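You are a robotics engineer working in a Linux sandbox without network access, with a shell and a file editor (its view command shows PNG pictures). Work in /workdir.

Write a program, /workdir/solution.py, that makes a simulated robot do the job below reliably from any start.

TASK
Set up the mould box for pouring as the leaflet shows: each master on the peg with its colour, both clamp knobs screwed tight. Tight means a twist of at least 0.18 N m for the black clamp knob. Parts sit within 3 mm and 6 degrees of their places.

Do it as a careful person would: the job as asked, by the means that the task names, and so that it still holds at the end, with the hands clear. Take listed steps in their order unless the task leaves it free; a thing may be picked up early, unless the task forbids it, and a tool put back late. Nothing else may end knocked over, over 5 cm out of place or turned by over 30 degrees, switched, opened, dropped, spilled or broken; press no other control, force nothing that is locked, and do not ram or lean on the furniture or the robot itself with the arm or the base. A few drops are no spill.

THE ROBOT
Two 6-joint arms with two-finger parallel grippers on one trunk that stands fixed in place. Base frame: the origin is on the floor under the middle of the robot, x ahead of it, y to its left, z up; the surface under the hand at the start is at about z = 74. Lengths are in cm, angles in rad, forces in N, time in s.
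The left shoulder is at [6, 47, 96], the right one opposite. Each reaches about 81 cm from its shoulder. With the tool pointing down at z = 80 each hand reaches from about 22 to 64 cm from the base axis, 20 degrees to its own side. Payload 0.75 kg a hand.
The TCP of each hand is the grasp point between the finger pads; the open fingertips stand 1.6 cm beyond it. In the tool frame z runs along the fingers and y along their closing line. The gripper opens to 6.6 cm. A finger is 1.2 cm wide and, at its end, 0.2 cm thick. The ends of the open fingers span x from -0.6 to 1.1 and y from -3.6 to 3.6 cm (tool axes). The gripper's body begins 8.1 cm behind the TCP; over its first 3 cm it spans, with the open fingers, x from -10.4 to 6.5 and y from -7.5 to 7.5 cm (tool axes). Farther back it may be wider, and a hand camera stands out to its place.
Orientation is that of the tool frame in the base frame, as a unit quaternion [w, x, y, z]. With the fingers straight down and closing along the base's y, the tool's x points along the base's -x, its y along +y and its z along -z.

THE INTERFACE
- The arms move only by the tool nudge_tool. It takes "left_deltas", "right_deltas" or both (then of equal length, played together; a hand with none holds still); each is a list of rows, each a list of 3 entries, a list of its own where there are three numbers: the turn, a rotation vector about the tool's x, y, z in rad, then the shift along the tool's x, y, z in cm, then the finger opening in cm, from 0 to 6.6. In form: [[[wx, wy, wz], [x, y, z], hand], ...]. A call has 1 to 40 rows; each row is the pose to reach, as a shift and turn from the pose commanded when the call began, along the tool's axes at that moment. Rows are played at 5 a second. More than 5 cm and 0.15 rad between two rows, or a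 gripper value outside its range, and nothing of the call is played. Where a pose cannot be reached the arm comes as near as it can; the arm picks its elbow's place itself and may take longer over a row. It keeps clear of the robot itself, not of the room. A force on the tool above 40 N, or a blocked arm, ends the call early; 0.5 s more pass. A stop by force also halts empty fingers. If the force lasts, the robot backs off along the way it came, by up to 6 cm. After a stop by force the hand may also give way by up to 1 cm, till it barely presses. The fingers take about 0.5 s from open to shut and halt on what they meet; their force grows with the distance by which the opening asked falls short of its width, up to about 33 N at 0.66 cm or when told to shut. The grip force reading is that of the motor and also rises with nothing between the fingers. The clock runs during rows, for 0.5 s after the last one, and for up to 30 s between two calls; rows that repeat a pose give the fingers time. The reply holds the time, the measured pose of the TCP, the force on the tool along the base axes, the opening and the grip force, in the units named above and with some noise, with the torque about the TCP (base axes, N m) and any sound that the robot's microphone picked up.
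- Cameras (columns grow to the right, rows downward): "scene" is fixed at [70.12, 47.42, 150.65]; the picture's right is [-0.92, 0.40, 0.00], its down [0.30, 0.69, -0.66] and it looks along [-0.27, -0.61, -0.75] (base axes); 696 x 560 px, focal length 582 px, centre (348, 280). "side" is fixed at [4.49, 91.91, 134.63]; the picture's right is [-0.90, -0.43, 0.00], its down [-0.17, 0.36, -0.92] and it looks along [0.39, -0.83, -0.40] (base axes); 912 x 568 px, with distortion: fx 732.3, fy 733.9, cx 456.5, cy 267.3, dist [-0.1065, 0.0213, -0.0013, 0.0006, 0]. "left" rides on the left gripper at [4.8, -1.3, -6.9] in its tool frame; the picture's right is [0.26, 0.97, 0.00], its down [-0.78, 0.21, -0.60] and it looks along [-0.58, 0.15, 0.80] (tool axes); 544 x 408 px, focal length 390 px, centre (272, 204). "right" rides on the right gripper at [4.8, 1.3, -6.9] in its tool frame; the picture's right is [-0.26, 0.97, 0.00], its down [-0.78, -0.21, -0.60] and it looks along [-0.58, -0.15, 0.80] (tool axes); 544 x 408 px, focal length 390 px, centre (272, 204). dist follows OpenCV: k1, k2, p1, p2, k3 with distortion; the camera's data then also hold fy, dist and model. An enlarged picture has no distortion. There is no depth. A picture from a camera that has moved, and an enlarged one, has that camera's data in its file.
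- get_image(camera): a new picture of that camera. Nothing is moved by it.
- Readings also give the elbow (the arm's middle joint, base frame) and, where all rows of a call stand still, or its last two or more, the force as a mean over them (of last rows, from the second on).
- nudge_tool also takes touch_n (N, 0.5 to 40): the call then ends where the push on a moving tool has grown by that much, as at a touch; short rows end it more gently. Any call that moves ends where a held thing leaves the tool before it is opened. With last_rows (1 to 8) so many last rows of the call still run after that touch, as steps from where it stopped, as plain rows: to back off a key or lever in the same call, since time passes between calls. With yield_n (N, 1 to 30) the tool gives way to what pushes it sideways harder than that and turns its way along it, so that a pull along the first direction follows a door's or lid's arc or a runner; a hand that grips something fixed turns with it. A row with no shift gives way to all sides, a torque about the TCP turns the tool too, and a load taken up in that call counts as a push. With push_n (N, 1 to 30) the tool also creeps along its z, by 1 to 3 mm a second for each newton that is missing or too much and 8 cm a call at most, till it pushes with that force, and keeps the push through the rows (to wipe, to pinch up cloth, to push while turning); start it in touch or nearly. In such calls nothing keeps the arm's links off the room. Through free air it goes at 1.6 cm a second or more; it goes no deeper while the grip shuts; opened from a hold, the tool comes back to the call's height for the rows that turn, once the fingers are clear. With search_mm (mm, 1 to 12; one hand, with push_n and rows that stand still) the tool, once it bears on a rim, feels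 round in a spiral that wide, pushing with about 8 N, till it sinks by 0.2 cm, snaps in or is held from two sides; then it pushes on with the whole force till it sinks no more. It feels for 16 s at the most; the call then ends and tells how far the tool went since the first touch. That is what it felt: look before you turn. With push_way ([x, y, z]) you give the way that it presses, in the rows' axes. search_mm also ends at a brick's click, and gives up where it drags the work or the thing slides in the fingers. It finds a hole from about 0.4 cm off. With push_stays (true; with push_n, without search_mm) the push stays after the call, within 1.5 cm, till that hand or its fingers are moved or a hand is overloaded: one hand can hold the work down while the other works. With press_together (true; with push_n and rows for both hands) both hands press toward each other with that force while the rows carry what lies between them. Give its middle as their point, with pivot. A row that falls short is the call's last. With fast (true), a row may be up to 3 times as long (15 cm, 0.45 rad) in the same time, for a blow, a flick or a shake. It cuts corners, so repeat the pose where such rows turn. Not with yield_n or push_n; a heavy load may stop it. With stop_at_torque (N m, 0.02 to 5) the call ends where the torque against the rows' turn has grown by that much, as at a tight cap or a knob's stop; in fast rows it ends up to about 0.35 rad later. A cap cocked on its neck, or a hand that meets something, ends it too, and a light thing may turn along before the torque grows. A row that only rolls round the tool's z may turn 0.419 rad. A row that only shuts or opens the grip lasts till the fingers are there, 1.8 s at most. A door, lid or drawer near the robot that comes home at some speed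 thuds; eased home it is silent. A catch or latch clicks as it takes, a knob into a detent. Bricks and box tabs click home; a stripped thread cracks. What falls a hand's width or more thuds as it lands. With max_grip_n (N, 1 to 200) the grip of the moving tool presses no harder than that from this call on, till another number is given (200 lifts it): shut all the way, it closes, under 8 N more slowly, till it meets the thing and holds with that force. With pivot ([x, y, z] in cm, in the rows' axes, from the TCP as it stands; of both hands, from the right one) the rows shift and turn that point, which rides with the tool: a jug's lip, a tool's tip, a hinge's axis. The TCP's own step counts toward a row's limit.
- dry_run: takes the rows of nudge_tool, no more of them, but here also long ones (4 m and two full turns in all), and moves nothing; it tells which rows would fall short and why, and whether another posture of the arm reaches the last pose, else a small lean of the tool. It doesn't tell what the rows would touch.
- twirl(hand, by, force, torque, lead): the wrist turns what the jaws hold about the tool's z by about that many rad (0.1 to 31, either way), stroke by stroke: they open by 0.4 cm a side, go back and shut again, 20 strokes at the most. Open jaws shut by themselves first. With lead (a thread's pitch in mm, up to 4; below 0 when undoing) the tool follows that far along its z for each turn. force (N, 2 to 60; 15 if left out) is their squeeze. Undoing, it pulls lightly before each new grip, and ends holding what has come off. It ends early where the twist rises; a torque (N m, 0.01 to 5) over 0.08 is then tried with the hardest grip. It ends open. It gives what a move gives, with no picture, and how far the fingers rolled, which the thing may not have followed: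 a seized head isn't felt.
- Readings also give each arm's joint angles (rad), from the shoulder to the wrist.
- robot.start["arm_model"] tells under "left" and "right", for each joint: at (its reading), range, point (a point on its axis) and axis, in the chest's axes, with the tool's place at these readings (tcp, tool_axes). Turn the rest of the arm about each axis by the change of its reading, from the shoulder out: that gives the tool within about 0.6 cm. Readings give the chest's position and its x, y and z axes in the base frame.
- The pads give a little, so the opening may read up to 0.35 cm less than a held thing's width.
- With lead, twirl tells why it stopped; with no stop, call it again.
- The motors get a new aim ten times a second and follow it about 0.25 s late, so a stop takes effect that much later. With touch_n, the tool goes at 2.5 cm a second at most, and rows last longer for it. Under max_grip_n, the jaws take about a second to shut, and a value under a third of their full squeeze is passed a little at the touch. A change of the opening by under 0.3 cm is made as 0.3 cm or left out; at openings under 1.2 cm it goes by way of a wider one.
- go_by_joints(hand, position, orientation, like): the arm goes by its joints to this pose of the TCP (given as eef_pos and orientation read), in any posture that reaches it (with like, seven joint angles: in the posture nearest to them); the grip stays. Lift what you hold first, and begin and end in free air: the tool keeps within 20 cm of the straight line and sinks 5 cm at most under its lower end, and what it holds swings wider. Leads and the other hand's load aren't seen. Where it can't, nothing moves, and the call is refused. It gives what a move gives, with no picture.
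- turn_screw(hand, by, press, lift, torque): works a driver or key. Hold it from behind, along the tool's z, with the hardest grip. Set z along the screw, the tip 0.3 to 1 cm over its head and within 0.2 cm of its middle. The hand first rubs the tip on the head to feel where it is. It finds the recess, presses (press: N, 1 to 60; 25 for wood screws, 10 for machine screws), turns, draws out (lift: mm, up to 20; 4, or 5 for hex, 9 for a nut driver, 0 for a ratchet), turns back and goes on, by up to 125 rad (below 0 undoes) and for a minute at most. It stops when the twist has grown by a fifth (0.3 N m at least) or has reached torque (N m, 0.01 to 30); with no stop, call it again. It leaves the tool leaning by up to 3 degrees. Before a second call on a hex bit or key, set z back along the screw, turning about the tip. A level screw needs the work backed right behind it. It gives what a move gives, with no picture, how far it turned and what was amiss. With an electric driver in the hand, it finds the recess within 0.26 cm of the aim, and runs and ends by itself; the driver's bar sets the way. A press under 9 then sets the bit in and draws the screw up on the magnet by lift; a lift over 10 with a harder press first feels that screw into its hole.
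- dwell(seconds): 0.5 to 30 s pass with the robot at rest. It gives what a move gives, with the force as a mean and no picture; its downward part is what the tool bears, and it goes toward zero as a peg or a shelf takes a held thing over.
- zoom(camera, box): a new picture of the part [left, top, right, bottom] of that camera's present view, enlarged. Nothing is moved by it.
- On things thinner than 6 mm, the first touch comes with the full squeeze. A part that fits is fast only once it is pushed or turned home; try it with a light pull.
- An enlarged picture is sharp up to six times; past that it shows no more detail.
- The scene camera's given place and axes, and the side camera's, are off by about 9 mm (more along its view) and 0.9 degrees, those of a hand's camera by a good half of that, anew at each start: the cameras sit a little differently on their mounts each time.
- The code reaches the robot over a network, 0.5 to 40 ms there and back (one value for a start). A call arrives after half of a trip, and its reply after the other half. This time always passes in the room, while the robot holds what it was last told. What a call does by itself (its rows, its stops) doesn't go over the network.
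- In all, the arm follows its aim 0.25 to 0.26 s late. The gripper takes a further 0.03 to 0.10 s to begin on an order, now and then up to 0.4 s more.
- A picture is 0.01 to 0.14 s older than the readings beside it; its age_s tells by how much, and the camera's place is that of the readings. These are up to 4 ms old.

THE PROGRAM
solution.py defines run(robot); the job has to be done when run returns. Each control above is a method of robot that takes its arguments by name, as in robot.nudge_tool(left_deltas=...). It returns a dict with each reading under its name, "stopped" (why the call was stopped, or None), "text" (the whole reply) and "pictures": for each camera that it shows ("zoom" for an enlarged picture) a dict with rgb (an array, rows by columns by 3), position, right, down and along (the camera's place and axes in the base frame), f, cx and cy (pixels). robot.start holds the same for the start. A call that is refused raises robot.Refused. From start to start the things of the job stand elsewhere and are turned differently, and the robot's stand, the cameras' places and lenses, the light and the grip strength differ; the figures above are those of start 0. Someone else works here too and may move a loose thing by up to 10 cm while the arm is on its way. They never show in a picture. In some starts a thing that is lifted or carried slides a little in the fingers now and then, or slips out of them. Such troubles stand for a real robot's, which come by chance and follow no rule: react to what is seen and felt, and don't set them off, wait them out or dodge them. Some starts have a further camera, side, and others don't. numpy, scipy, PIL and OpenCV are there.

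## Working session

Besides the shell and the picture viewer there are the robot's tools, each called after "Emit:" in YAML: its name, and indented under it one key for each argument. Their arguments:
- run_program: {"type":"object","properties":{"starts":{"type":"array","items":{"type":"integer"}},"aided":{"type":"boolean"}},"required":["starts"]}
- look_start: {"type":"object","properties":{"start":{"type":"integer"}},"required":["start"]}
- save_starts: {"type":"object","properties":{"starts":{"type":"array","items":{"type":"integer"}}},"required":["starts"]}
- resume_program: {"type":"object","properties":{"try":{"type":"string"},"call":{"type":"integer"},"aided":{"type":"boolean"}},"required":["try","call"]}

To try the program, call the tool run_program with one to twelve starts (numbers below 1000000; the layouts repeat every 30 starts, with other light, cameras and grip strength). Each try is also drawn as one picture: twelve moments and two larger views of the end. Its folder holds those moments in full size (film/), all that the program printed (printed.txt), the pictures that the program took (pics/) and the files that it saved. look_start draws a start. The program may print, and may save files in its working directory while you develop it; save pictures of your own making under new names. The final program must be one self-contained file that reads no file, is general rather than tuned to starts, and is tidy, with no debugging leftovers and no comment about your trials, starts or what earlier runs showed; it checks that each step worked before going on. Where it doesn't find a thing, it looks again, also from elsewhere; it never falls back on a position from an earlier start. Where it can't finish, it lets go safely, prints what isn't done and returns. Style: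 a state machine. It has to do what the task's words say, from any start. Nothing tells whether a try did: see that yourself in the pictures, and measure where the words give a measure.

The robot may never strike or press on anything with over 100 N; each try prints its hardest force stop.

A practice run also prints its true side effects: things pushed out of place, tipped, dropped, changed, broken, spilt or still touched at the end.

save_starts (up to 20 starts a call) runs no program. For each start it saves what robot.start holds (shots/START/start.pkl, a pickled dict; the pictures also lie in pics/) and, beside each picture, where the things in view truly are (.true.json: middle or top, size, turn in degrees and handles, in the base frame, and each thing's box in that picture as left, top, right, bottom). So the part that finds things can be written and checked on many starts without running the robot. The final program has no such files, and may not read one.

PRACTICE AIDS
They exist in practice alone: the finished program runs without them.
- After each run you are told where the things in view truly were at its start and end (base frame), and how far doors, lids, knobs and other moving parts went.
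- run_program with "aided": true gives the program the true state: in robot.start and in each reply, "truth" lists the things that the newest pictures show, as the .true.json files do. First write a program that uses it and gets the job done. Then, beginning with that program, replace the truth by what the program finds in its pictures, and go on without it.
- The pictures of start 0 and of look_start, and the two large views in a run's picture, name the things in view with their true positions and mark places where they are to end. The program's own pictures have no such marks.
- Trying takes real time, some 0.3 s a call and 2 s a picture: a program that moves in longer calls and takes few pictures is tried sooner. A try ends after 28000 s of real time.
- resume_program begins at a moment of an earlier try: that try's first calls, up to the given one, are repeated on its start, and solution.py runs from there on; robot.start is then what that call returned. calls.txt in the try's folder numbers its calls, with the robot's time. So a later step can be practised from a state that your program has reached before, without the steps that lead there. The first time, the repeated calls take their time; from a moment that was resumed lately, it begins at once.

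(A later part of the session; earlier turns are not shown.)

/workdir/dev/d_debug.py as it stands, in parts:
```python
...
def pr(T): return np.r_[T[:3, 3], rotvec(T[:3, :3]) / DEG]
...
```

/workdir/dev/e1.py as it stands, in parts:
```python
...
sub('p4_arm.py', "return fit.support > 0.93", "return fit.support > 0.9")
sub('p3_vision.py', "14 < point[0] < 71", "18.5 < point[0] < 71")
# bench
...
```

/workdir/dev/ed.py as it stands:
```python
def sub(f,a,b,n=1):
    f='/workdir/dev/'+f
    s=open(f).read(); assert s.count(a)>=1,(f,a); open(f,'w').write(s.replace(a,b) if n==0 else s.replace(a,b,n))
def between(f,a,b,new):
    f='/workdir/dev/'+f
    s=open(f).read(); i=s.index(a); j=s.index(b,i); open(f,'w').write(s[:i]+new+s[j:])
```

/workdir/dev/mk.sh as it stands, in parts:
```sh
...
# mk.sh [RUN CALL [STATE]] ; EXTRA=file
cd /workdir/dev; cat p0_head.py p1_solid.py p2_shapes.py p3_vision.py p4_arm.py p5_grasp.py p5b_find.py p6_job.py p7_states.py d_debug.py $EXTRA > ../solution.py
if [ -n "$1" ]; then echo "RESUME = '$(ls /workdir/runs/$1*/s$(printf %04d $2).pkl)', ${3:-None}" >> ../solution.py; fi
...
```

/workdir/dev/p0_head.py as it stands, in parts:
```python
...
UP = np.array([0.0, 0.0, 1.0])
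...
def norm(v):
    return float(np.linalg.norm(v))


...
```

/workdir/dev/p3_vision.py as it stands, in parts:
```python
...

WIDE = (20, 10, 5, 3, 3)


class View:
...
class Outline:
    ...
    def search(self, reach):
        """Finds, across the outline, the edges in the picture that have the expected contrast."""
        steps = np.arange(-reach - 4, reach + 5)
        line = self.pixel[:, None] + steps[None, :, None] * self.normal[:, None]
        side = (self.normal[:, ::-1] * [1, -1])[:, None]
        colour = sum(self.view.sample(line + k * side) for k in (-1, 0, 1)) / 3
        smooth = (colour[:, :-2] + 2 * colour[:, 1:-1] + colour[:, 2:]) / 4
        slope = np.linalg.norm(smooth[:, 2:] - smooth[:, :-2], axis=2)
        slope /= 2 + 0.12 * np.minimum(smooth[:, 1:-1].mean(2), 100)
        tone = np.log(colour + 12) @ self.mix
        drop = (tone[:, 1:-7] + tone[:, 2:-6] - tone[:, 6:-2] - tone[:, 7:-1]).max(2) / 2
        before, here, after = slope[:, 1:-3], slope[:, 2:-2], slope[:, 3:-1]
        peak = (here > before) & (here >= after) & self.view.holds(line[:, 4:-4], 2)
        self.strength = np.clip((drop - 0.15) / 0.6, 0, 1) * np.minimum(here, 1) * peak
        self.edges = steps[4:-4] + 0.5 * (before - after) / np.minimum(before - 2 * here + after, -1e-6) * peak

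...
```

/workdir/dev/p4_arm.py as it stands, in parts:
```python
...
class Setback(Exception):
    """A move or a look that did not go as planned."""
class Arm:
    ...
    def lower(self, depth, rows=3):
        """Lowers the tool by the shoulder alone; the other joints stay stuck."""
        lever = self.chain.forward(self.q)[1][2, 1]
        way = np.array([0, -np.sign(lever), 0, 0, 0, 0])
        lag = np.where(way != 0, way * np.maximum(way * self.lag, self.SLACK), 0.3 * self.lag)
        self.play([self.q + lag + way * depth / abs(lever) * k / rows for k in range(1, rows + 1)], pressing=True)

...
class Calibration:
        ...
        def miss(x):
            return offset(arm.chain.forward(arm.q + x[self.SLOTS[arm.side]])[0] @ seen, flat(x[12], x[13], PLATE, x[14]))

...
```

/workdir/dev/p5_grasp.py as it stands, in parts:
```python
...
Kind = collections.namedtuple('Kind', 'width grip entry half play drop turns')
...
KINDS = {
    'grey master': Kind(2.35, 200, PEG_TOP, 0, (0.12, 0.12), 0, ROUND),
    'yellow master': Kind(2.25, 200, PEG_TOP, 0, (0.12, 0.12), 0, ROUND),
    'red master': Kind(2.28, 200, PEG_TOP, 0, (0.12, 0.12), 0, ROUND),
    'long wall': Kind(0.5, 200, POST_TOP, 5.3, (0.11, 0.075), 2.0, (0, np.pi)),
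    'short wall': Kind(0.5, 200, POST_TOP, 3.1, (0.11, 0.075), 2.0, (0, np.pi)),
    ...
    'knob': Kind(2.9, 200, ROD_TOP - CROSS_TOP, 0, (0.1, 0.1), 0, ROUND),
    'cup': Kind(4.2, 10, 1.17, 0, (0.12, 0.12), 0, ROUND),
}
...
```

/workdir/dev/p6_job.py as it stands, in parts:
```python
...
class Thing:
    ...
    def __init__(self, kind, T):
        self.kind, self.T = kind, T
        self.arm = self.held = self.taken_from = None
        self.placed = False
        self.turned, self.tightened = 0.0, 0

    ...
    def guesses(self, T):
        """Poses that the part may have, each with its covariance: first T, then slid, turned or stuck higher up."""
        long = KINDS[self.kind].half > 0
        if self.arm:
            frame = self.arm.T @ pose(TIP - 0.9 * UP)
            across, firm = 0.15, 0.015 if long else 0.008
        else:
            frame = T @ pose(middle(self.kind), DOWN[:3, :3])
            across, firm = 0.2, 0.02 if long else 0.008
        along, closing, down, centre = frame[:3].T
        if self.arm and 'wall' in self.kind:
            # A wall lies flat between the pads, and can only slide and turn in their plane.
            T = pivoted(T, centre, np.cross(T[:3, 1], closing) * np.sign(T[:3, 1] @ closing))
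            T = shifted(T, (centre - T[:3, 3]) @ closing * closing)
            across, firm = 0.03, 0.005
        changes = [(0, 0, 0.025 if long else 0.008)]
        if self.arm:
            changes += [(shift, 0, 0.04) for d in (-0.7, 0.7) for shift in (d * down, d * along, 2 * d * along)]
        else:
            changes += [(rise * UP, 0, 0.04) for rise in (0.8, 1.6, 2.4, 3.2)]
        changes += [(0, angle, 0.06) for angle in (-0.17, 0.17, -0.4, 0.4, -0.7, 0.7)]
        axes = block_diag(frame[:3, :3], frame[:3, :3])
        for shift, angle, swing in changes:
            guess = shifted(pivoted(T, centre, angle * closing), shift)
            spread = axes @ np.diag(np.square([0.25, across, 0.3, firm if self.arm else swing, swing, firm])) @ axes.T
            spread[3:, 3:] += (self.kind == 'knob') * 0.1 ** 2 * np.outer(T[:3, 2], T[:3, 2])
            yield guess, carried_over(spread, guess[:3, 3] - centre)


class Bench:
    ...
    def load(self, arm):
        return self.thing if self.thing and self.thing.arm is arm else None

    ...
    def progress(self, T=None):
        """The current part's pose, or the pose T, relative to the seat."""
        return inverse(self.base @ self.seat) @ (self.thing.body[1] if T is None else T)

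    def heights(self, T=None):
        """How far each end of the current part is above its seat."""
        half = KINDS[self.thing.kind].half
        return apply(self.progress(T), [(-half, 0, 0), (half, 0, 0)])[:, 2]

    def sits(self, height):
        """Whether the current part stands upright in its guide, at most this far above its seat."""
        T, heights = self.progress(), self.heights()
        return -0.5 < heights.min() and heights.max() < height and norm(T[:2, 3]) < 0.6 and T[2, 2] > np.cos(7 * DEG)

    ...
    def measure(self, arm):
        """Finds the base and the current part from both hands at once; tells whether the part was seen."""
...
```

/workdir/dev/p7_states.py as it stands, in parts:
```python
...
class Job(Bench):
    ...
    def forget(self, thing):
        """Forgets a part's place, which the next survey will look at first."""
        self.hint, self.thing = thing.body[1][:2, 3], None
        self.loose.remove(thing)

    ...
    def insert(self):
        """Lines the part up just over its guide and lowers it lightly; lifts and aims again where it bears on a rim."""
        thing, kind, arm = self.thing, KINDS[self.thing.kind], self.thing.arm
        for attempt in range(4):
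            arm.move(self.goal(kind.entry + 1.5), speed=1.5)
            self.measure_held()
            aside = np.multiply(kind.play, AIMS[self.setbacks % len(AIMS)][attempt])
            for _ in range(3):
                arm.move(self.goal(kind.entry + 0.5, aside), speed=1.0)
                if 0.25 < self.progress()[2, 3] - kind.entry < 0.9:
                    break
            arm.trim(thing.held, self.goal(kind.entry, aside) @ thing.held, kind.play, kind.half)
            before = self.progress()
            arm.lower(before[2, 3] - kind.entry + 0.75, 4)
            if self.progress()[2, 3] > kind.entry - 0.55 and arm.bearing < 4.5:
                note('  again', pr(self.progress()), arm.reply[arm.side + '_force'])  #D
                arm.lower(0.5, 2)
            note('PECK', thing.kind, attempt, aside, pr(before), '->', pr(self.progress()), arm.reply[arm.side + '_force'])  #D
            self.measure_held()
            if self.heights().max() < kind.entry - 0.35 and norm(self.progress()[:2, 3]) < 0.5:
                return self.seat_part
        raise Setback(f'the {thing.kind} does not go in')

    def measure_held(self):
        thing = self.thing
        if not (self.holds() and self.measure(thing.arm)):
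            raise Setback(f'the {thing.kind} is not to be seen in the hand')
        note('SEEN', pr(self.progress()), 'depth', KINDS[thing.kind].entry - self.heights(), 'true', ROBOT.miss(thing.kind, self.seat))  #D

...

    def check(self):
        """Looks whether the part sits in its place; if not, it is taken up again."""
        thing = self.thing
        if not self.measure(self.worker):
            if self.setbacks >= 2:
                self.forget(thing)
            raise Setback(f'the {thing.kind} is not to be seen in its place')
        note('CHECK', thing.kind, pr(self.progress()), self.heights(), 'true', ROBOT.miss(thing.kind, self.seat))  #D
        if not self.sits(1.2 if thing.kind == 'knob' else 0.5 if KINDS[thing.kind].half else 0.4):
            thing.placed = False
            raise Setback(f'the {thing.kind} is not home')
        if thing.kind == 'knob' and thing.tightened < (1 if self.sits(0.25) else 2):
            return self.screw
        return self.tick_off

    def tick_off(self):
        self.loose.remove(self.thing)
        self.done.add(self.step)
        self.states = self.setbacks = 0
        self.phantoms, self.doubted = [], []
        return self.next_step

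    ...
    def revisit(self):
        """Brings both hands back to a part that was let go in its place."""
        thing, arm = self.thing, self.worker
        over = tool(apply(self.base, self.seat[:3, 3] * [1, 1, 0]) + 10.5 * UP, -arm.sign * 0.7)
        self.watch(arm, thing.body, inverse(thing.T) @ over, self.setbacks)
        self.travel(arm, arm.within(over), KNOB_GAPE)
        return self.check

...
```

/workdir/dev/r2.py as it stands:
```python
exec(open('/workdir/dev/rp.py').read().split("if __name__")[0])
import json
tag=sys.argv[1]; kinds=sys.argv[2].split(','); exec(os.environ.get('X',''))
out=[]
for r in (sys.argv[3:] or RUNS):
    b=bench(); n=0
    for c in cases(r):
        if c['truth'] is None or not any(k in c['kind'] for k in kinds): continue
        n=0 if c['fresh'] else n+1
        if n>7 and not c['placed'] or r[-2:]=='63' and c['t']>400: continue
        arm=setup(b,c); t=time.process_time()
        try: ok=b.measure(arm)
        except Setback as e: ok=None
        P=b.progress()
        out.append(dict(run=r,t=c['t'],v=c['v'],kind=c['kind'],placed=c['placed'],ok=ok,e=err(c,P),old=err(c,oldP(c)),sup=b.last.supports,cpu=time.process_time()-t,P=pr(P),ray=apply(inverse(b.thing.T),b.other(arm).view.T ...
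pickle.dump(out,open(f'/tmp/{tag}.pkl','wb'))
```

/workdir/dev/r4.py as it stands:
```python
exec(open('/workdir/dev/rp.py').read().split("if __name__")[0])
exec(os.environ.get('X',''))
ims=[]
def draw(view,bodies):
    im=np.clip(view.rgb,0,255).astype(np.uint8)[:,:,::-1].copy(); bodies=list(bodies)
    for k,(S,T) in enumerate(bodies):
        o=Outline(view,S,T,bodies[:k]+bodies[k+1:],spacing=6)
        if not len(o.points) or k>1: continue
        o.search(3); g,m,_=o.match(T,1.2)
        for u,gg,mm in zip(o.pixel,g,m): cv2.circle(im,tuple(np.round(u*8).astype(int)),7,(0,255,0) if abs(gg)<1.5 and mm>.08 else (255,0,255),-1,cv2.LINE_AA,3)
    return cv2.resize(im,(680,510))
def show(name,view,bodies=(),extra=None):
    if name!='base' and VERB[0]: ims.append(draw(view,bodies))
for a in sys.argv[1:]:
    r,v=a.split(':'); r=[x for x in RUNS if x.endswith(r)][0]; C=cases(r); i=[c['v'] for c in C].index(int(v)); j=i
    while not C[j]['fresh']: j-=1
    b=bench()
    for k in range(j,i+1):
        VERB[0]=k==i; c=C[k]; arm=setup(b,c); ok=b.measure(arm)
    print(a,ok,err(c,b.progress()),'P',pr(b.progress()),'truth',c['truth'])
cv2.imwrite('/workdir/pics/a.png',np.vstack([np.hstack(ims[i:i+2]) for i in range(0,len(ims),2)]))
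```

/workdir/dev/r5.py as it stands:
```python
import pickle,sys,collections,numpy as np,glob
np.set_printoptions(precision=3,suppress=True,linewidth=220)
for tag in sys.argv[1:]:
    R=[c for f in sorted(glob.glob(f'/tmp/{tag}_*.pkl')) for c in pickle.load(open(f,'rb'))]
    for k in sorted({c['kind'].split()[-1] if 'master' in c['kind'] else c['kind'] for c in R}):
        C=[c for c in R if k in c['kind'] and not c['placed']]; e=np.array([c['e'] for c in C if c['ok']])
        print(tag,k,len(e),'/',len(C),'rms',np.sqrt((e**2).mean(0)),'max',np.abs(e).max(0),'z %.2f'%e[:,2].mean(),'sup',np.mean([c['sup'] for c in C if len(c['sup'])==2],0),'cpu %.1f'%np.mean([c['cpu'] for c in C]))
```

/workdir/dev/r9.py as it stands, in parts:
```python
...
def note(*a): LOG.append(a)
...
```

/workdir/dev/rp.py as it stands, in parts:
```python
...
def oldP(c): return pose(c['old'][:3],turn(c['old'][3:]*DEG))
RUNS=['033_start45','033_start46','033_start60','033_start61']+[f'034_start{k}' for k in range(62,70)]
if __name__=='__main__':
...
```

```bash
cd /workdir; python3 - <<'E'
import sys; sys.path.insert(0,'/workdir/dev')
from ed import *
sub('r2.py',"r[-2:]=='63'","r=='034_start63'")
sub('rp.py',"for k in range(62,70)]","for k in range(62,70)]+[f'035_start{k}' for k in (63,64,65,66,68,69)]")
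sub('r4.py',"r=[x for x in RUNS if x.endswith(r)][0]","r=r.replace('_','_start')")
sub('p3_vision.py',"tone = np.log(colour + 12) @ self.mix","tone = np.log(np.maximum(colour, FLOOR * colour.max(2, keepdims=True)) + 12) @ self.mix")
sub('p3_vision.py',"WIDE = (20, 10, 5, 3, 3)\n","WIDE = (20, 10, 5, 3, 3)\nFLOOR = 0.0\n")
E
cat > rr <<'E'
#!/bin/bash
export OMP_NUM_THREADS=1 OPENBLAS_NUM_THREADS=1
cd /workdir; python3 dev/r2.py $1_a $2 ${A:-033_start45 033_start46 033_start60 033_start61 034_start62 034_start64 035_start63 035_start68} & python3 dev/r2.py $1_b $2 ${B:-034_start63 034_start65 034_start67 034_start69 035_start64 035_start65 035_start69}; wait
E
time ./rr c0 cup; X="FLOOR=0.3" ./rr c3 cup; X="FLOOR=0.4" ./rr c4 cup; python3 dev/r5.py c0 c3 c4
```

```text
c0 cup 32 / 32 rms [0.12  0.06  0.261 0.   ] max [0.279 0.152 0.616 0.   ] z 0.20 sup [0.896 0.827] cpu 1.7
c3 cup 31 / 32 rms [0.115 0.065 0.287 0.   ] max [0.326 0.143 0.643 0.   ] z 0.24 sup [0.885 0.766] cpu 2.2
c4 cup 31 / 32 rms [0.12  0.065 0.309 0.   ] max [0.331 0.132 0.662 0.   ] z 0.25 sup [0.882 0.734] cpu 2.3
real	0m42.863s
user	1m7.920s
sys	0m1.025s
```

```bash
cd /workdir; cat > dev/r6b.py <<'E'
import pickle,sys,numpy as np,glob
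np.set_printoptions(precision=2,suppress=True,linewidth=220)
Rs=[[c for f in sorted(glob.glob(f'/tmp/{t}_*.pkl')) for c in pickle.load(open(f,'rb'))] for t in sys.argv[1:]]
for cs in zip(*Rs):
    c=cs[0]; print(c['run'][1:3]+'_'+c['run'][-2:],c['v'],'P' if c['placed'] else ' ',c['truth'][2],*[f"| {int(bool(c['ok']))} {np.array(c['sup'])} {c['e'][:3]} t{np.hypot(*c['P'][3:5]):.0f}" for c in cs])
E
sed -i 's/changes = \[(0, 0, 0.025 if long else 0.008)\]/changes = [(0, 0, 0.025 if long else SW if self.kind == "cup" and self.arm else 0.008)]/' dev/p6_job.py; sed -i 's/^FLOOR = 0.0/FLOOR = 0.0; SW = 0.008/' dev/p3_vision.py; X="SW=0.08" ./rr c1 cup; python3 dev/r6b.py c0 c1
```

```text
33_45 203   2.87 | 1 [0.94 0.87] [0.   0.   0.18] t1 | 1 [0.95 0.89] [0.06 0.02 0.08] t2
33_45 206   -0.03 | 1 [0.98 0.98] [-0.16 -0.09  0.08] t1 | 1 [0.99 1.  ] [-0.07 -0.08  0.08] t4
33_45 209 P 0.07 | 1 [0.94 0.97] [ 0.03 -0.07 -0.06] t0 | 1 [0.94 0.97] [ 0.03 -0.06 -0.06] t0
33_46 208   2.37 | 1 [0.89 0.76] [-0.05  0.02  0.31] t1 | 1 [0.88 0.89] [-0.   0.   0.2] t2
33_46 211   0.07 | 1 [1.   0.73] [-0.14  0.01  0.08] t2 | 1 [0.99 0.71] [-0.12  0.01  0.08] t3
33_46 214 P 0.07 | 1 [0.91 0.97] [ 0.02  0.06 -0.07] t0 | 1 [0.91 0.97] [ 0.02  0.06 -0.07] t0
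33_60 182   2.47 | 1 [0.93 0.92] [0.05 0.15 0.44] t1 | 1 [0.94 0.87] [0.13 0.14 0.35] t4
33_60 185   0.37 | 1 [0.85 0.95] [0.01 0.06 0.06] t2 | 1 [0.88 0.89] [ 0.05  0.03 -0.03] t2
33_60 188 P 0.07 | 1 [0.98 0.97] [ 0.02  0.01 -0.09] t0 | 1 [0.97 0.97] [ 0.02  0.01 -0.09] t0
33_61 176   3.47 | 1 [0.79 0.83] [0.13 0.02 0.24] t1 | 1 [0.78 0.82] [0.13 0.02 0.24] t1
33_61 179   0.37 | 1 [0.99 0.62] [0.02 0.05 0.17] t2 | 1 [0.99 0.64] [0.02 0.05 0.17] t2
33_61 182 P 0.07 | 1 [0.97 0.69] [ 0.05  0.04 -0.04] t0 | 1 [0.97 0.69] [ 0.05  0.04 -0.04] t0
34_62 192   2.47 | 1 [0.99 0.86] [ 0.05 -0.08  0.45] t1 | 1 [0.98 0.85] [ 0.1  -0.08  0.38] t2
34_62 195   0.07 | 1 [0.98 0.96] [-0.02  0.08  0.  ] t1 | 1 [0.99 0.94] [0.02 0.08 0.  ] t2
34_62 198 P 0.07 | 1 [0.96 0.96] [-0.03  0.03 -0.03] t0 | 1 [0.96 0.94] [-0.03  0.03 -0.02] t0
35_63 224   3.07 | 1 [0.75 0.8 ] [-0.22 -0.02  0.27] t1 | 1 [0.74 0.77] [-0.14  0.01  0.23] t5
35_63 227   0.67 | 1 [0.82 0.84] [-0.22  0.    0.27] t1 | 1 [0.75 0.78] [-0.14  0.02  0.28] t5
35_63 230   2.17 | 1 [0.95 0.86] [-0.19 -0.08  0.25] t4 | 1 [0.98 0.73] [-0.11 -0.01  0.26] t9
35_63 233   0.67 | 1 [0.81 0.67] [-0.08 -0.01  0.31] t1 | 1 [0.79 0.62] [-0.07  0.12  0.34] t6
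35_63 236   2.87 | 1 [0.89 0.57] [-0.28  0.01  0.21] t0 | 1 [0.88 0.53] [-0.22  0.05  0.2 ] t3
35_63 239   0.77 | 1 [0.66 0.6 ] [-0.13  0.03  0.35] t0 | 1 [0.79 0.44] [-0.2   0.14  0.3 ] t3
35_63 242 P -0.53 | 1 [0.92 0.8 ] [-0.12 -0.09  0.87] t25 | 1 [0.93 0.8 ] [-0.09 -0.1   0.94] t28
34_67 182   2.77 | 1 [0.8  0.95] [ 0.01 -0.03  0.16] t1 | 1 [0.81 0.97] [ 0.02 -0.03  0.16] t1
34_67 185   1.07 | 1 [0.99 0.98] [ 0.11  0.04 -0.01] t1 | 1 [0.98 0.98] [ 0.13  0.05 -0.01] t2
34_67 188   2.47 | 1 [0.92 0.87] [-0.1   0.03 -0.03] t0 | 1 [0.94 0.87] [-0.05  0.03 -0.02] t2
34_67 191   0.37 | 1 [1.   0.91] [-0.02  0.02  0.06] t1 | 1 [1.   0.91] [-0.    0.04  0.11] t2
34_67 194 P 0.07 | 1 [0.92 0.83] [ 0.05  0.03 -0.05] t0 | 1 [0.91 0.83] [ 0.05  0.03 -0.05] t0
34_69 289   2.57 | 1 [0.98 0.9 ] [0.07 0.02 0.23] t0 | 1 [0.97 0.9 ] [0.1  0.03 0.25] t1
34_69 292   0.47 | 1 [1.   0.87] [0.08 0.06 0.55] t3 | 1 [0.99 0.87] [0.06 0.06 0.54] t2
34_69 295   1.77 | 1 [0.87 0.89] [-0.13  0.02  0.16] t1 | 1 [0.99 0.81] [-0.05  0.05  0.19] t6
34_69 298   0.67 | 1 [0.81 0.76] [-0.14  0.04  0.28] t1 | 1 [0.94 0.66] [-0.04  0.09  0.39] t8
34_69 301   2.87 | 1 [0.75 0.81] [-0.2   0.08 -0.12] t7 | 1 [0.84 0.63] [-0.06  0.1   0.02] t4
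34_69 304   0.47 | 1 [0.91 0.68] [-0.03  0.05 -0.03] t5 | 1 [0.91 0.75] [-0.02  0.05 -0.01] t5
34_69 307 P 0.07 | 1 [0.94 0.96] [ 0.04  0.08 -0.1 ] t0 | 1 [0.94 0.96] [ 0.04  0.08 -0.1 ] t0
35_64 221   3.47 | 1 [0.91 0.84] [0.01 0.11 0.15] t1 | 1 [0.89 0.8 ] [0.04 0.13 0.16] t2
35_64 224   0.47 | 1 [1.   0.86] [0.05 0.03 0.1 ] t2 | 1 [1.   0.84] [0.04 0.02 0.09] t0
35_64 230 P 0.07 | 1 [0.88 0.86] [-0.    0.04 -0.07] t0 | 1 [0.87 0.86] [-0.    0.04 -0.07] t0
35_69 229   2.47 | 1 [0.98 0.82] [-0.08 -0.01  0.1 ] t0 | 1 [1.   0.82] [-0.04 -0.    0.1 ] t2
35_69 232   0.57 | 1 [0.94 0.9 ] [-0.03  0.04  0.41] t1 | 1 [0.93 0.95] [0.02 0.06 0.41] t2
35_69 235   2.47 | 1 [0.95 0.9 ] [-0.18  0.02 -0.01] t0 | 1 [1.   0.84] [-0.09  0.02  0.02] t5
35_69 250   2.27 | 1 [0.64 0.69] [-0.1  -0.15  0.62] t0 | 1 [0.57 0.78] [-0.15 -0.21  0.61] t4
```

```bash
cd /workdir; cat > /tmp/e3.py <<'E'
import sys; sys.path.insert(0,'/workdir/dev')
from ed import *
sub('p3_vision.py',"tone = np.log(np.maximum(colour, FLOOR * colour.max(2, keepdims=True)) + 12) @ self.mix","tone = np.log(colour + 12) @ self.mix")
sub('p3_vision.py',"FLOOR = 0.0; SW = 0.008\n","")
sub('p6_job.py','SW if self.kind == "cup" and self.arm else 0.008',"0.06 if self.kind == 'cup' else 0.008")
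sub('p5_grasp.py',"'cup': Kind(4.2, 10,","'cup': Kind(4.2, 200,")
sub('p6_job.py',"self.turned, self.tightened = 0.0, 0","self.turned, self.tightened, self.doubts = 0.0, 0, 0")
between('p7_states.py',"            if self.progress()[2, 3] > kind.entry - 0.55 and arm.bearing < 4.5:","        raise Setback(f'the {thing.kind} does not go in')",'''            for _ in range(2):
                if self.progress()[2, 3] > kind.entry - 0.55 and arm.bearing < 4.5:
                    note('  again', pr(self.progress()), arm.reply[arm.side + '_force'])  #D
                    arm.lower(0.35, 2)
            note('PECK', thing.kind, attempt, aside, pr(before), '->', pr(self.progress()), arm.reply[arm.side + '_force'])  #D
            self.measure_held()
            if 0.12 < kind.entry - self.heights().max() < 0.35 and arm.bearing < 9:
                arm.lower(0.45, 2)
                note('  deeper', pr(self.progress()), arm.reply[arm.side + '_force'])  #D
                self.measure_held()
            if kind.entry - self.heights().max() >= 0.35 and norm(self.progress()[:2, 3]) < 0.5:
                return self.seat_part
''')
between('p7_states.py',"    def check(self):","    def tick_off(self):",'''    def check(self):
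        """Looks whether the part sits in its place. If looks from other sides agree that it does not, it is taken up again."""
        thing, seen = self.thing, self.measure(self.worker)
        note('CHECK', thing.kind, seen, pr(self.progress()), self.heights(), 'true', ROBOT.miss(thing.kind, self.seat))  #D
        if thing.turned > 2 * np.pi:
            # A knob on its thread stays there. If it came tight too high up, it is tried once more.
            return self.screw if thing.tightened < (2 if seen and not self.sits(0.25) else 1) else self.tick_off
        if seen and self.sits(1.2 if thing.kind == 'knob' else 0.5 if KINDS[thing.kind].half else 0.4):
            return self.screw if thing.kind == 'knob' else self.tick_off
        thing.doubts += 1
        if thing.doubts >= (2 if seen else 3):
            thing.placed, thing.doubts = False, 0
            if not seen:
                self.forget(thing)
        raise Setback(f'the {thing.kind} is not to be seen in its place')

''')
sub('p7_states.py',"10.5 * UP, -arm.sign * 0.7)","10.5 * UP, -arm.sign * (0.7 + thing.doubts % 2))")
E
python3 /tmp/e3.py; ./dev/mk.sh; python3 dev/lint.py; A="033_start45 033_start46 034_start62 035_start63" B="033_start60 034_start67 035_start64 035_start69" ./rr k1 knob; python3 dev/r6b.py k1 | awk '$3=="P"'; python3 dev/r5.py k1
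```

```text
undefined {} {'get_image': 1974, '__dict__': 1956}
unused ['run'] ['LAGS']
35_63 193 P 0.0 | 1 [0.77 0.98] [-0.08 -0.06 -0.12] t0
35_63 217 P 0.0 | 1 [0.51 0.96] [-0.05 -0.07 -0.08] t0
35_64 165 P 0.0 | 1 [0.89 0.98] [-0.06  0.17 -0.09] t0
35_64 214 P 0.0 | 1 [0.92 0.92] [-0.06 -0.08 -0.21] t0
35_69 198 P 0.0 | 1 [0.87 0.91] [ 0.01 -0.02 -0.07] t0
35_69 222 P 0.0 | 1 [0.52 0.98] [-0.06  0.06 -0.12] t0
k1 knob 38 / 38 rms [0.08  0.083 0.136 0.   ] max [0.175 0.225 0.517 0.   ] z -0.03 sup [0.94  0.964] cpu 0.9
```

Emit:
run_program:
  starts: [63,65,66,68,69,70]
  aided: true

```text
start 63: the program ran to its end; ended at 1005 s after 816 calls; force stops 0; side effects: none; picture: runs/036_start63/film.png
truly, at the start (base frame, cm): mould box base middle [55.7, -2.4, 78.4], turned 27.0 degrees; grey nozzle master middle [48.0, 15.8, 76.1], turned -90.0 degrees; red nose master middle [48.0, 28.2, 76.2], turned -90.0 degrees; yellow tank master middle [48.0, 22.0, 76.2], turned -90.0 degrees; long mould wall middle [66.0, 25.5, 77.0], turned -90.0 degrees; short mould wall middle [55.5, 27.5, 77.0], turned -90.0 degrees; long mould wall middle [61.0, 25.5, 77.0], turned -90.0 degrees; short mould wall middle [55.5, 17.5, 77.0], turned -90.0 degrees; green clamp cross middle [61.0, -29.1, 75.7], turned -96.0 degrees; orange pouring cup middle [48.7, -21.8, 76.3], turned -96.0 degrees; black clamp knob middle [48.0, -28.6, 75.2], turned -96.0 degrees; black clamp knob middle [47.4, -34.8, 75.2], turned -96.0 degrees; cream mould tray middle [56.0, 22.0, 74.7], turned -90.0 degrees; blue t-shirt middle [53.7, 50.8, 78.6], its own corners (two of the hem, then the upper outer ends) [[54.2, 53.5, 78.6], [44.5, 49.6, 74.1], [52.1, 53.4,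 74.1], [60.2, 39.3, 74.1]], the middle of its top edge [52.7, 47.7, 74.7], 12% lying open
truly, at the end (base frame, cm): mould box base middle [28.8, -6.6, 78.4], turned 38.0 degrees; grey nozzle master middle [26.1, -8.7, 77.1], turned -97.0 degrees; red nose master middle [28.8, -6.6, 77.2], turned -161.0 degrees; yellow tank master middle [31.5, -4.5, 77.2], turned 158.0 degrees; long mould wall middle [31.1, -9.6, 78.0], turned -142.0 degrees; short mould wall middle [33.5, -2.9, 78.0], turned -52.0 degrees; long mould wall middle [26.5, -3.6, 78.0], turned -142.0 degrees; short mould wall middle [24.1, -10.3, 78.0], turned -52.0 degrees; green clamp cross middle [28.8, -6.7, 81.0], turned -142.0 degrees; orange pouring cup middle [28.8, -6.7, 82.1], turned -72.0 degrees; black clamp knob middle [22.2, -11.8, 82.2], turned 146.0 degrees; black clamp knob middle [35.4, -1.4, 82.2], turned 116.0 degrees; blue t-shirt middle [53.7, 50.8, 78.6], its own corners (two of the hem, then the upper outer ends) [[54.2, 53.5, 78.6], [44.5, 49.6, 74.1], [52.1, 53.4, 74.1], [60.2, 39.3, 74.1]], the middle of its top edge [52.7, 47.7, 74.7], 12% lying open; grey mould tray middle [54.2, -28.8, 74.8], turned -95.0 degrees; yellow duster middle [49.3, -57.6, 75.6], its own corners [[53.8, -54.2, 74.1], [60.3, -62.9, 74.1], [39.9, -53.6, 74.5], [38.1, -50.3, 75.1]], 24% lying open; cream mould tray middle [55.1, 22.1, 74.7], turned -90.0 degrees
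The mould box is set up.

start 65: the program ran to its end; ended at 1061 s after 818 calls; force stops 0; side effects: none; picture: runs/036_start65/film.png
truly, at the start (base frame, cm): mould box base middle [54.7, 2.1, 78.4], turned 141.0 degrees; grey nozzle master middle [48.0, 20.8, 76.1], turned -90.0 degrees; red nose master middle [48.0, 33.2, 76.2], turned -90.0 degrees; yellow tank master middle [48.0, 27.0, 76.2], turned -90.0 degrees; long mould wall middle [66.0, 30.5, 77.0], turned -90.0 degrees; short mould wall middle [55.5, 32.5, 77.0], turned -90.0 degrees; long mould wall middle [61.0, 30.5, 77.0], turned -90.0 degrees; short mould wall middle [55.5, 22.5, 77.0], turned -90.0 degrees; green clamp cross middle [62.0, -23.4, 75.7], turned -87.0 degrees; orange pouring cup middle [48.7, -18.0, 76.3], turned -87.0 degrees; black clamp knob middle [49.0, -24.8, 75.2], turned -87.0 degrees; black clamp knob middle [49.3, -31.0, 75.2], turned -87.0 degrees; cream mould tray middle [56.0, 27.0, 74.7], turned -90.0 degrees; blue t-shirt middle [53.7, 55.8, 78.6], its own corners (two of the hem, then the upper outer ends) [[54.3, 58.5, 78.6], [44.5, 54.6, 74.1], [52.2, 58.3, 74.1], [60.3, 44.2, 74.1]], the middle of its top edge [52.7, 52.7, 74.7], 12% lying open; grey mould tray middle [55.0, -23.7, 74.8], turned -87.0 degrees
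truly, at the end (base frame, cm): mould box base middle [30.5, -1.2, 78.4], turned 136.0 degrees; grey nozzle master middle [33.0, -3.6, 77.1], turned 91.0 degrees; red nose master middle [30.5, -1.2, 77.2], turned -134.0 degrees; yellow tank master middle [28.0, 1.2, 77.2], turned 152.0 degrees; long mould wall middle [33.1, 1.6, 78.0], turned 136.0 degrees; short mould wall middle [34.8, -5.3, 78.0], turned -134.0 degrees; long mould wall middle [27.9, -3.9, 78.0], turned -44.0 degrees; short mould wall middle [26.2, 2.9, 78.0], turned -134.0 degrees; green clamp cross middle [30.5, -1.3, 81.0], turned -44.0 degrees; orange pouring cup middle [30.5, -1.3, 82.1], turned -56.0 degrees; black clamp knob middle [24.4, 4.6, 82.2], turned -15.0 degrees; black clamp knob middle [36.6, -7.0, 82.2], turned -171.0 degrees; yellow duster middle [49.3, -52.6, 75.6], its own corners [[53.8, -49.3, 74.1], [60.3, -58.0, 74.1], [39.9, -48.6, 74.5], [38.1, -45.3, 75.1]], 24% lying open; cream mould tray middle [55.6, 27.0, 74.7], turned -89.0 degrees; grey mould tray middle [54.7, -23.9, 74.8], turned -86.0 degrees; blue t-shirt middle [53.7, 55.8, 78.6], its own corners (two of the hem, then the upper outer ends) [[54.3, 58.5, 78.6], [44.5, 54.6, 74.1], [52.2, 58.3, 74.1], [60.3, 44.2, 74.1]], the middle of its top edge [52.7, 52.7, 74.7], 12% lying open
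Setback: stopped in row 13 (right hand): the held thing left the tool; the commanded pose is now the measured one
Setback: stopped in row 14 (left hand): the held thing left the tool; the commanded pose is now the measured one
The mould box is set up.

start 66: the program ran to its end; ended at 1156 s after 850 calls; force stops 0; side effects: none; picture: runs/036_start66/film.png
truly, at the start (base frame, cm): mould box base middle [49.1, -12.1, 78.4], turned 145.0 degrees; grey nozzle master middle [48.0, 5.8, 76.1], turned -90.0 degrees; red nose master middle [48.0, 18.2, 76.2], turned -90.0 degrees; yellow tank master middle [48.0, 12.0, 76.2], turned -90.0 degrees; long mould wall middle [66.0, 15.5, 77.0], turned -90.0 degrees; short mould wall middle [55.5, 17.5, 77.0], turned -90.0 degrees; long mould wall middle [61.0, 15.5, 77.0], turned -90.0 degrees; short mould wall middle [55.5, 7.5, 77.0], turned -90.0 degrees; green clamp cross middle [62.9, -42.3, 75.7], turned -90.0 degrees; orange pouring cup middle [49.9, -36.2, 76.3], turned -90.0 degrees; black clamp knob middle [49.9, -43.0, 75.2], turned -90.0 degrees; black clamp knob middle [49.8, -49.2, 75.2], turned -90.0 degrees; grey mould tray middle [55.9, -42.2, 74.8], turned -90.0 degrees; cream mould tray middle [56.0, 12.0, 74.7], turned -90.0 degrees
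truly, at the end (base frame, cm): mould box base middle [31.0, -1.5, 78.4], turned 133.0 degrees; grey nozzle master middle [33.3, -3.9, 77.1], turned -92.0 degrees; red nose master middle [31.0, -1.5, 77.2], turned -122.0 degrees; yellow tank master middle [28.6, 1.0, 77.2], turned -32.0 degrees; long mould wall middle [28.2, -4.0, 78.0], turned -47.0 degrees; short mould wall middle [26.9, 2.9, 78.0], turned -137.0 degrees; long mould wall middle [33.8, 1.1, 78.0], turned -47.0 degrees; short mould wall middle [35.1, -5.9, 78.0], turned -137.0 degrees; green clamp cross middle [31.0, -1.6, 81.0], turned -47.0 degrees; orange pouring cup middle [30.9, -1.5, 82.1], turned -47.0 degrees; black clamp knob middle [36.7, -7.6, 82.2], turned 133.0 degrees; black clamp knob middle [25.2, 4.7, 82.2], turned 65.0 degrees; blue t-shirt middle [53.7, 40.8, 78.6], its own corners (two of the hem, then the upper outer ends) [[54.3, 43.5, 78.6], [44.5, 39.6, 74.1], [52.2, 43.3, 74.1], [60.3, 29.2, 74.1]], the middle of its top edge [52.7, 37.7, 74.7], 12% lying open; grey mould tray middle [55.8, -42.2, 74.8], turned -90.0 degrees; cream mould tray middle [53.1, 13.0, 74.7], turned -83.0 degrees; yellow duster middle [49.3, -67.6, 75.6], its own corners [[53.8, -64.3, 74.1], [60.3, -73.0, 74.1], [39.9, -63.6, 74.5], [38.1, -60.3, 75.1]], 24% lying open
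Setback: stopped in row 1 (right hand): the held thing left the tool; the commanded pose is now the measured one
Setback: the long wall is not to be seen
The mould box is set up.

start 68: the program ran to its end; ended at 998 s after 768 calls; force stops 0; side effects: none; picture: runs/036_start68/film.png
truly, at the start (base frame, cm): mould box base middle [50.3, -3.1, 78.4], turned 46.0 degrees; grey nozzle master middle [48.0, 15.8, 76.1], turned -90.0 degrees; red nose master middle [48.0, 28.2, 76.2], turned -90.0 degrees; yellow tank master middle [48.0, 22.0, 76.2], turned -90.0 degrees; long mould wall middle [66.0, 25.5, 77.0], turned -90.0 degrees; short mould wall middle [55.5, 27.5, 77.0], turned -90.0 degrees; long mould wall middle [61.0, 25.5, 77.0], turned -90.0 degrees; short mould wall middle [55.5, 17.5, 77.0], turned -90.0 degrees; green clamp cross middle [62.2, -32.4, 75.7], turned -92.0 degrees; orange pouring cup middle [49.4, -26.0, 76.3], turned -92.0 degrees; black clamp knob middle [49.2, -32.8, 75.2], turned -92.0 degrees; black clamp knob middle [49.0, -39.0, 75.2], turned -92.0 degrees; blue t-shirt middle [53.7, 50.8, 78.6], its own corners (two of the hem, then the upper outer ends) [[54.2, 53.5, 78.6], [44.5, 49.6, 74.1], [52.1, 53.4, 74.1], [60.2, 39.3, 74.1]], the middle of its top edge [52.7, 47.7, 74.7], 12% lying open; grey mould tray middle [55.2, -32.2, 74.8], turned -92.0 degrees
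truly, at the end (base frame, cm): mould box base middle [28.8, -7.0, 78.4], turned 35.0 degrees; grey nozzle master middle [26.0, -8.9, 77.1], turned -115.0 degrees; red nose master middle [28.8, -7.0, 77.2], turned 170.0 degrees; yellow tank master middle [31.6, -5.1, 77.2], turned -116.0 degrees; long mould wall middle [31.0, -10.1, 78.0], turned -145.0 degrees; short mould wall middle [33.7, -3.6, 78.0], turned -55.0 degrees; long mould wall middle [26.7, -3.9, 78.0], turned -145.0 degrees; short mould wall middle [23.8, -10.4, 78.0], turned -55.0 degrees; green clamp cross middle [28.8, -7.1, 81.0], turned -145.0 degrees; orange pouring cup middle [28.8, -7.1, 82.1], turned -56.0 degrees; black clamp knob middle [21.9, -11.8, 82.2], turned 154.0 degrees; black clamp knob middle [35.7, -2.2, 82.2], turned -91.0 degrees; blue t-shirt middle [53.7, 50.8, 78.6], its own corners (two of the hem, then the upper outer ends) [[54.2, 53.5, 78.6], [44.5, 49.6, 74.1], [52.1, 53.4, 74.1], [60.2, 39.3, 74.1]], the middle of its top edge [52.7, 47.7, 74.7], 12% lying open; grey mould tray middle [54.8, -32.3, 74.8], turned -92.0 degrees; yellow duster middle [49.3, -57.6, 75.6], its own corners [[53.8, -54.2, 74.1], [60.3, -62.9, 74.1], [39.9, -53.6, 74.5], [38.1, -50.3, 75.1]], 24% lying open; cream mould tray middle [55.6, 22.1, 74.7], turned -90.0 degrees
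Setback: stopped in row 18 (right hand): the held thing left the tool; the commanded pose is now the measured one
The mould box is set up.

start 69: the program ran to its end; ended at 1297 s after 1027 calls; force stops 0; side effects: none; picture: runs/036_start69/film.png
truly, at the start (base frame, cm): mould box base middle [50.8, -10.3, 78.4], turned 12.0 degrees; grey nozzle master middle [48.0, 10.8, 76.1], turned -90.0 degrees; red nose master middle [48.0, 23.2, 76.2], turned -90.0 degrees; yellow tank master middle [48.0, 17.0, 76.2], turned -90.0 degrees; long mould wall middle [66.0, 20.5, 77.0], turned -90.0 degrees; short mould wall middle [55.5, 22.5, 77.0], turned -90.0 degrees; long mould wall middle [61.0, 20.5, 77.0], turned -90.0 degrees; short mould wall middle [55.5, 12.5, 77.0], turned -90.0 degrees; green clamp cross middle [61.5, -36.2, 75.7], turned -82.0 degrees; orange pouring cup middle [47.8, -31.9, 76.3], turned -82.0 degrees; black clamp knob middle [48.7, -38.7, 75.2], turned -82.0 degrees; black clamp knob middle [49.5, -44.8, 75.2], turned -82.0 degrees; cream mould tray middle [56.0, 17.0, 74.7], turned -90.0 degrees
truly, at the end (base frame, cm): mould box base middle [29.8, 0.8, 78.4], turned -14.0 degrees; grey nozzle master middle [26.6, 1.7, 77.1], turned -149.0 degrees; red nose master middle [29.9, 0.9, 77.2], turned -100.0 degrees; yellow tank master middle [33.1, 0.0, 77.2], turned -163.0 degrees; long mould wall middle [28.9, -2.8, 78.0], turned -14.0 degrees; short mould wall middle [35.7, -0.6, 78.0], turned 76.0 degrees; long mould wall middle [30.8, 4.5, 78.0], turned 166.0 degrees; short mould wall middle [24.1, 2.3, 78.0], turned -104.0 degrees; green clamp cross middle [29.9, 0.9, 81.0], turned -14.0 degrees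; orange pouring cup middle [29.9, 0.9, 82.1], turned -35.0 degrees; black clamp knob middle [38.0, -1.2, 82.2], turned -153.0 degrees; black clamp knob middle [21.7, 2.8, 82.2], turned 84.0 degrees; blue t-shirt middle [53.7, 45.8, 78.6], its own corners (two of the hem, then the upper outer ends) [[54.2, 48.5, 78.6], [44.5, 44.6, 74.1], [52.1, 48.4, 74.1], [60.2, 34.3, 74.1]], the middle of its top edge [52.7, 42.7, 74.7], 12% lying open; grey mould tray middle [54.6, -37.1, 74.8], turned -82.0 degrees; cream mould tray middle [52.5, 17.3, 74.7], turned -87.0 degrees; yellow duster middle [49.3, -62.6, 75.6], its own corners [[53.8, -59.2, 74.1], [60.3, -67.9, 74.1], [39.9, -58.6, 74.5], [38.1, -55.3, 75.1]], 24% lying open
Setback: stopped in row 11 (right hand): the held thing left the tool; the commanded pose is now the measured one
Setback: the cup does not go in
Setback: the cup does not go in
Setback: the cup does not go in
The mould box is set up.

start 70: the program ran to its end; ended at 1035 s after 805 calls; force stops 0; side effects: none; picture: runs/036_start70/film.png
truly, at the start (base frame, cm): mould box base middle [50.1, -15.1, 78.4], turned -56.0 degrees; grey nozzle master middle [48.0, 5.8, 76.1], turned -90.0 degrees; red nose master middle [48.0, 18.2, 76.2], turned -90.0 degrees; yellow tank master middle [48.0, 12.0, 76.2], turned -90.0 degrees; long mould wall middle [66.0, 15.5, 77.0], turned -90.0 degrees; short mould wall middle [55.5, 17.5, 77.0], turned -90.0 degrees; long mould wall middle [61.0, 15.5, 77.0], turned -90.0 degrees; short mould wall middle [55.5, 7.5, 77.0], turned -90.0 degrees; green clamp cross middle [62.8, -40.8, 75.7], turned -88.0 degrees; orange pouring cup middle [49.5, -35.3, 76.3], turned -88.0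 degrees; black clamp knob middle [49.8, -42.1, 75.2], turned -88.0 degrees; black clamp knob middle [50.0, -48.3, 75.2], turned -88.0 degrees; cream mould tray middle [56.0, 12.0, 74.7], turned -90.0 degrees; grey mould tray middle [55.8, -41.1, 74.8], turned -88.0 degrees
truly, at the end (base frame, cm): mould box base middle [29.6, -2.3, 78.4], turned -61.0 degrees; grey nozzle master middle [28.0, 0.6, 77.1], turned 119.0 degrees; red nose master middle [29.6, -2.3, 77.2], turned -121.0 degrees; yellow tank master middle [31.3, -5.3, 77.2], turned -32.0 degrees; long mould wall middle [26.3, -4.2, 78.0], turned -61.0 degrees; short mould wall middle [32.5, -7.5, 78.0], turned -151.0 degrees; long mould wall middle [32.9, -0.5, 78.0], turned 119.0 degrees; short mould wall middle [26.7, 2.9, 78.0], turned 29.0 degrees; green clamp cross middle [29.6, -2.4, 81.0], turned -61.0 degrees; orange pouring cup middle [29.6, -2.3, 82.1], turned -42.0 degrees; black clamp knob middle [33.7, -9.7, 82.2], turned -121.0 degrees; black clamp knob middle [25.5, 5.0, 82.2], turned 75.0 degrees; blue t-shirt middle [53.7, 40.8, 78.6], its own corners (two of the hem, then the upper outer ends) [[54.2, 43.5, 78.6], [44.5, 39.6, 74.1], [52.1, 43.4, 74.1], [60.3, 29.3, 74.1]], the middle of its top edge [52.7, 37.7, 74.7], 12% lying open; grey mould tray middle [55.6, -41.0, 74.8], turned -87.0 degrees; cream mould tray middle [52.8, 12.2, 74.7], turned -89.0 degrees; yellow duster middle [49.3, -67.6, 75.6], its own corners [[53.8, -64.2, 74.1], [60.3, -72.9, 74.1], [39.9, -63.6, 74.5], [38.1, -60.3, 75.1]], 24% lying open
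Setback: the long wall is not to be seen in its place
The mould box is set up.
```

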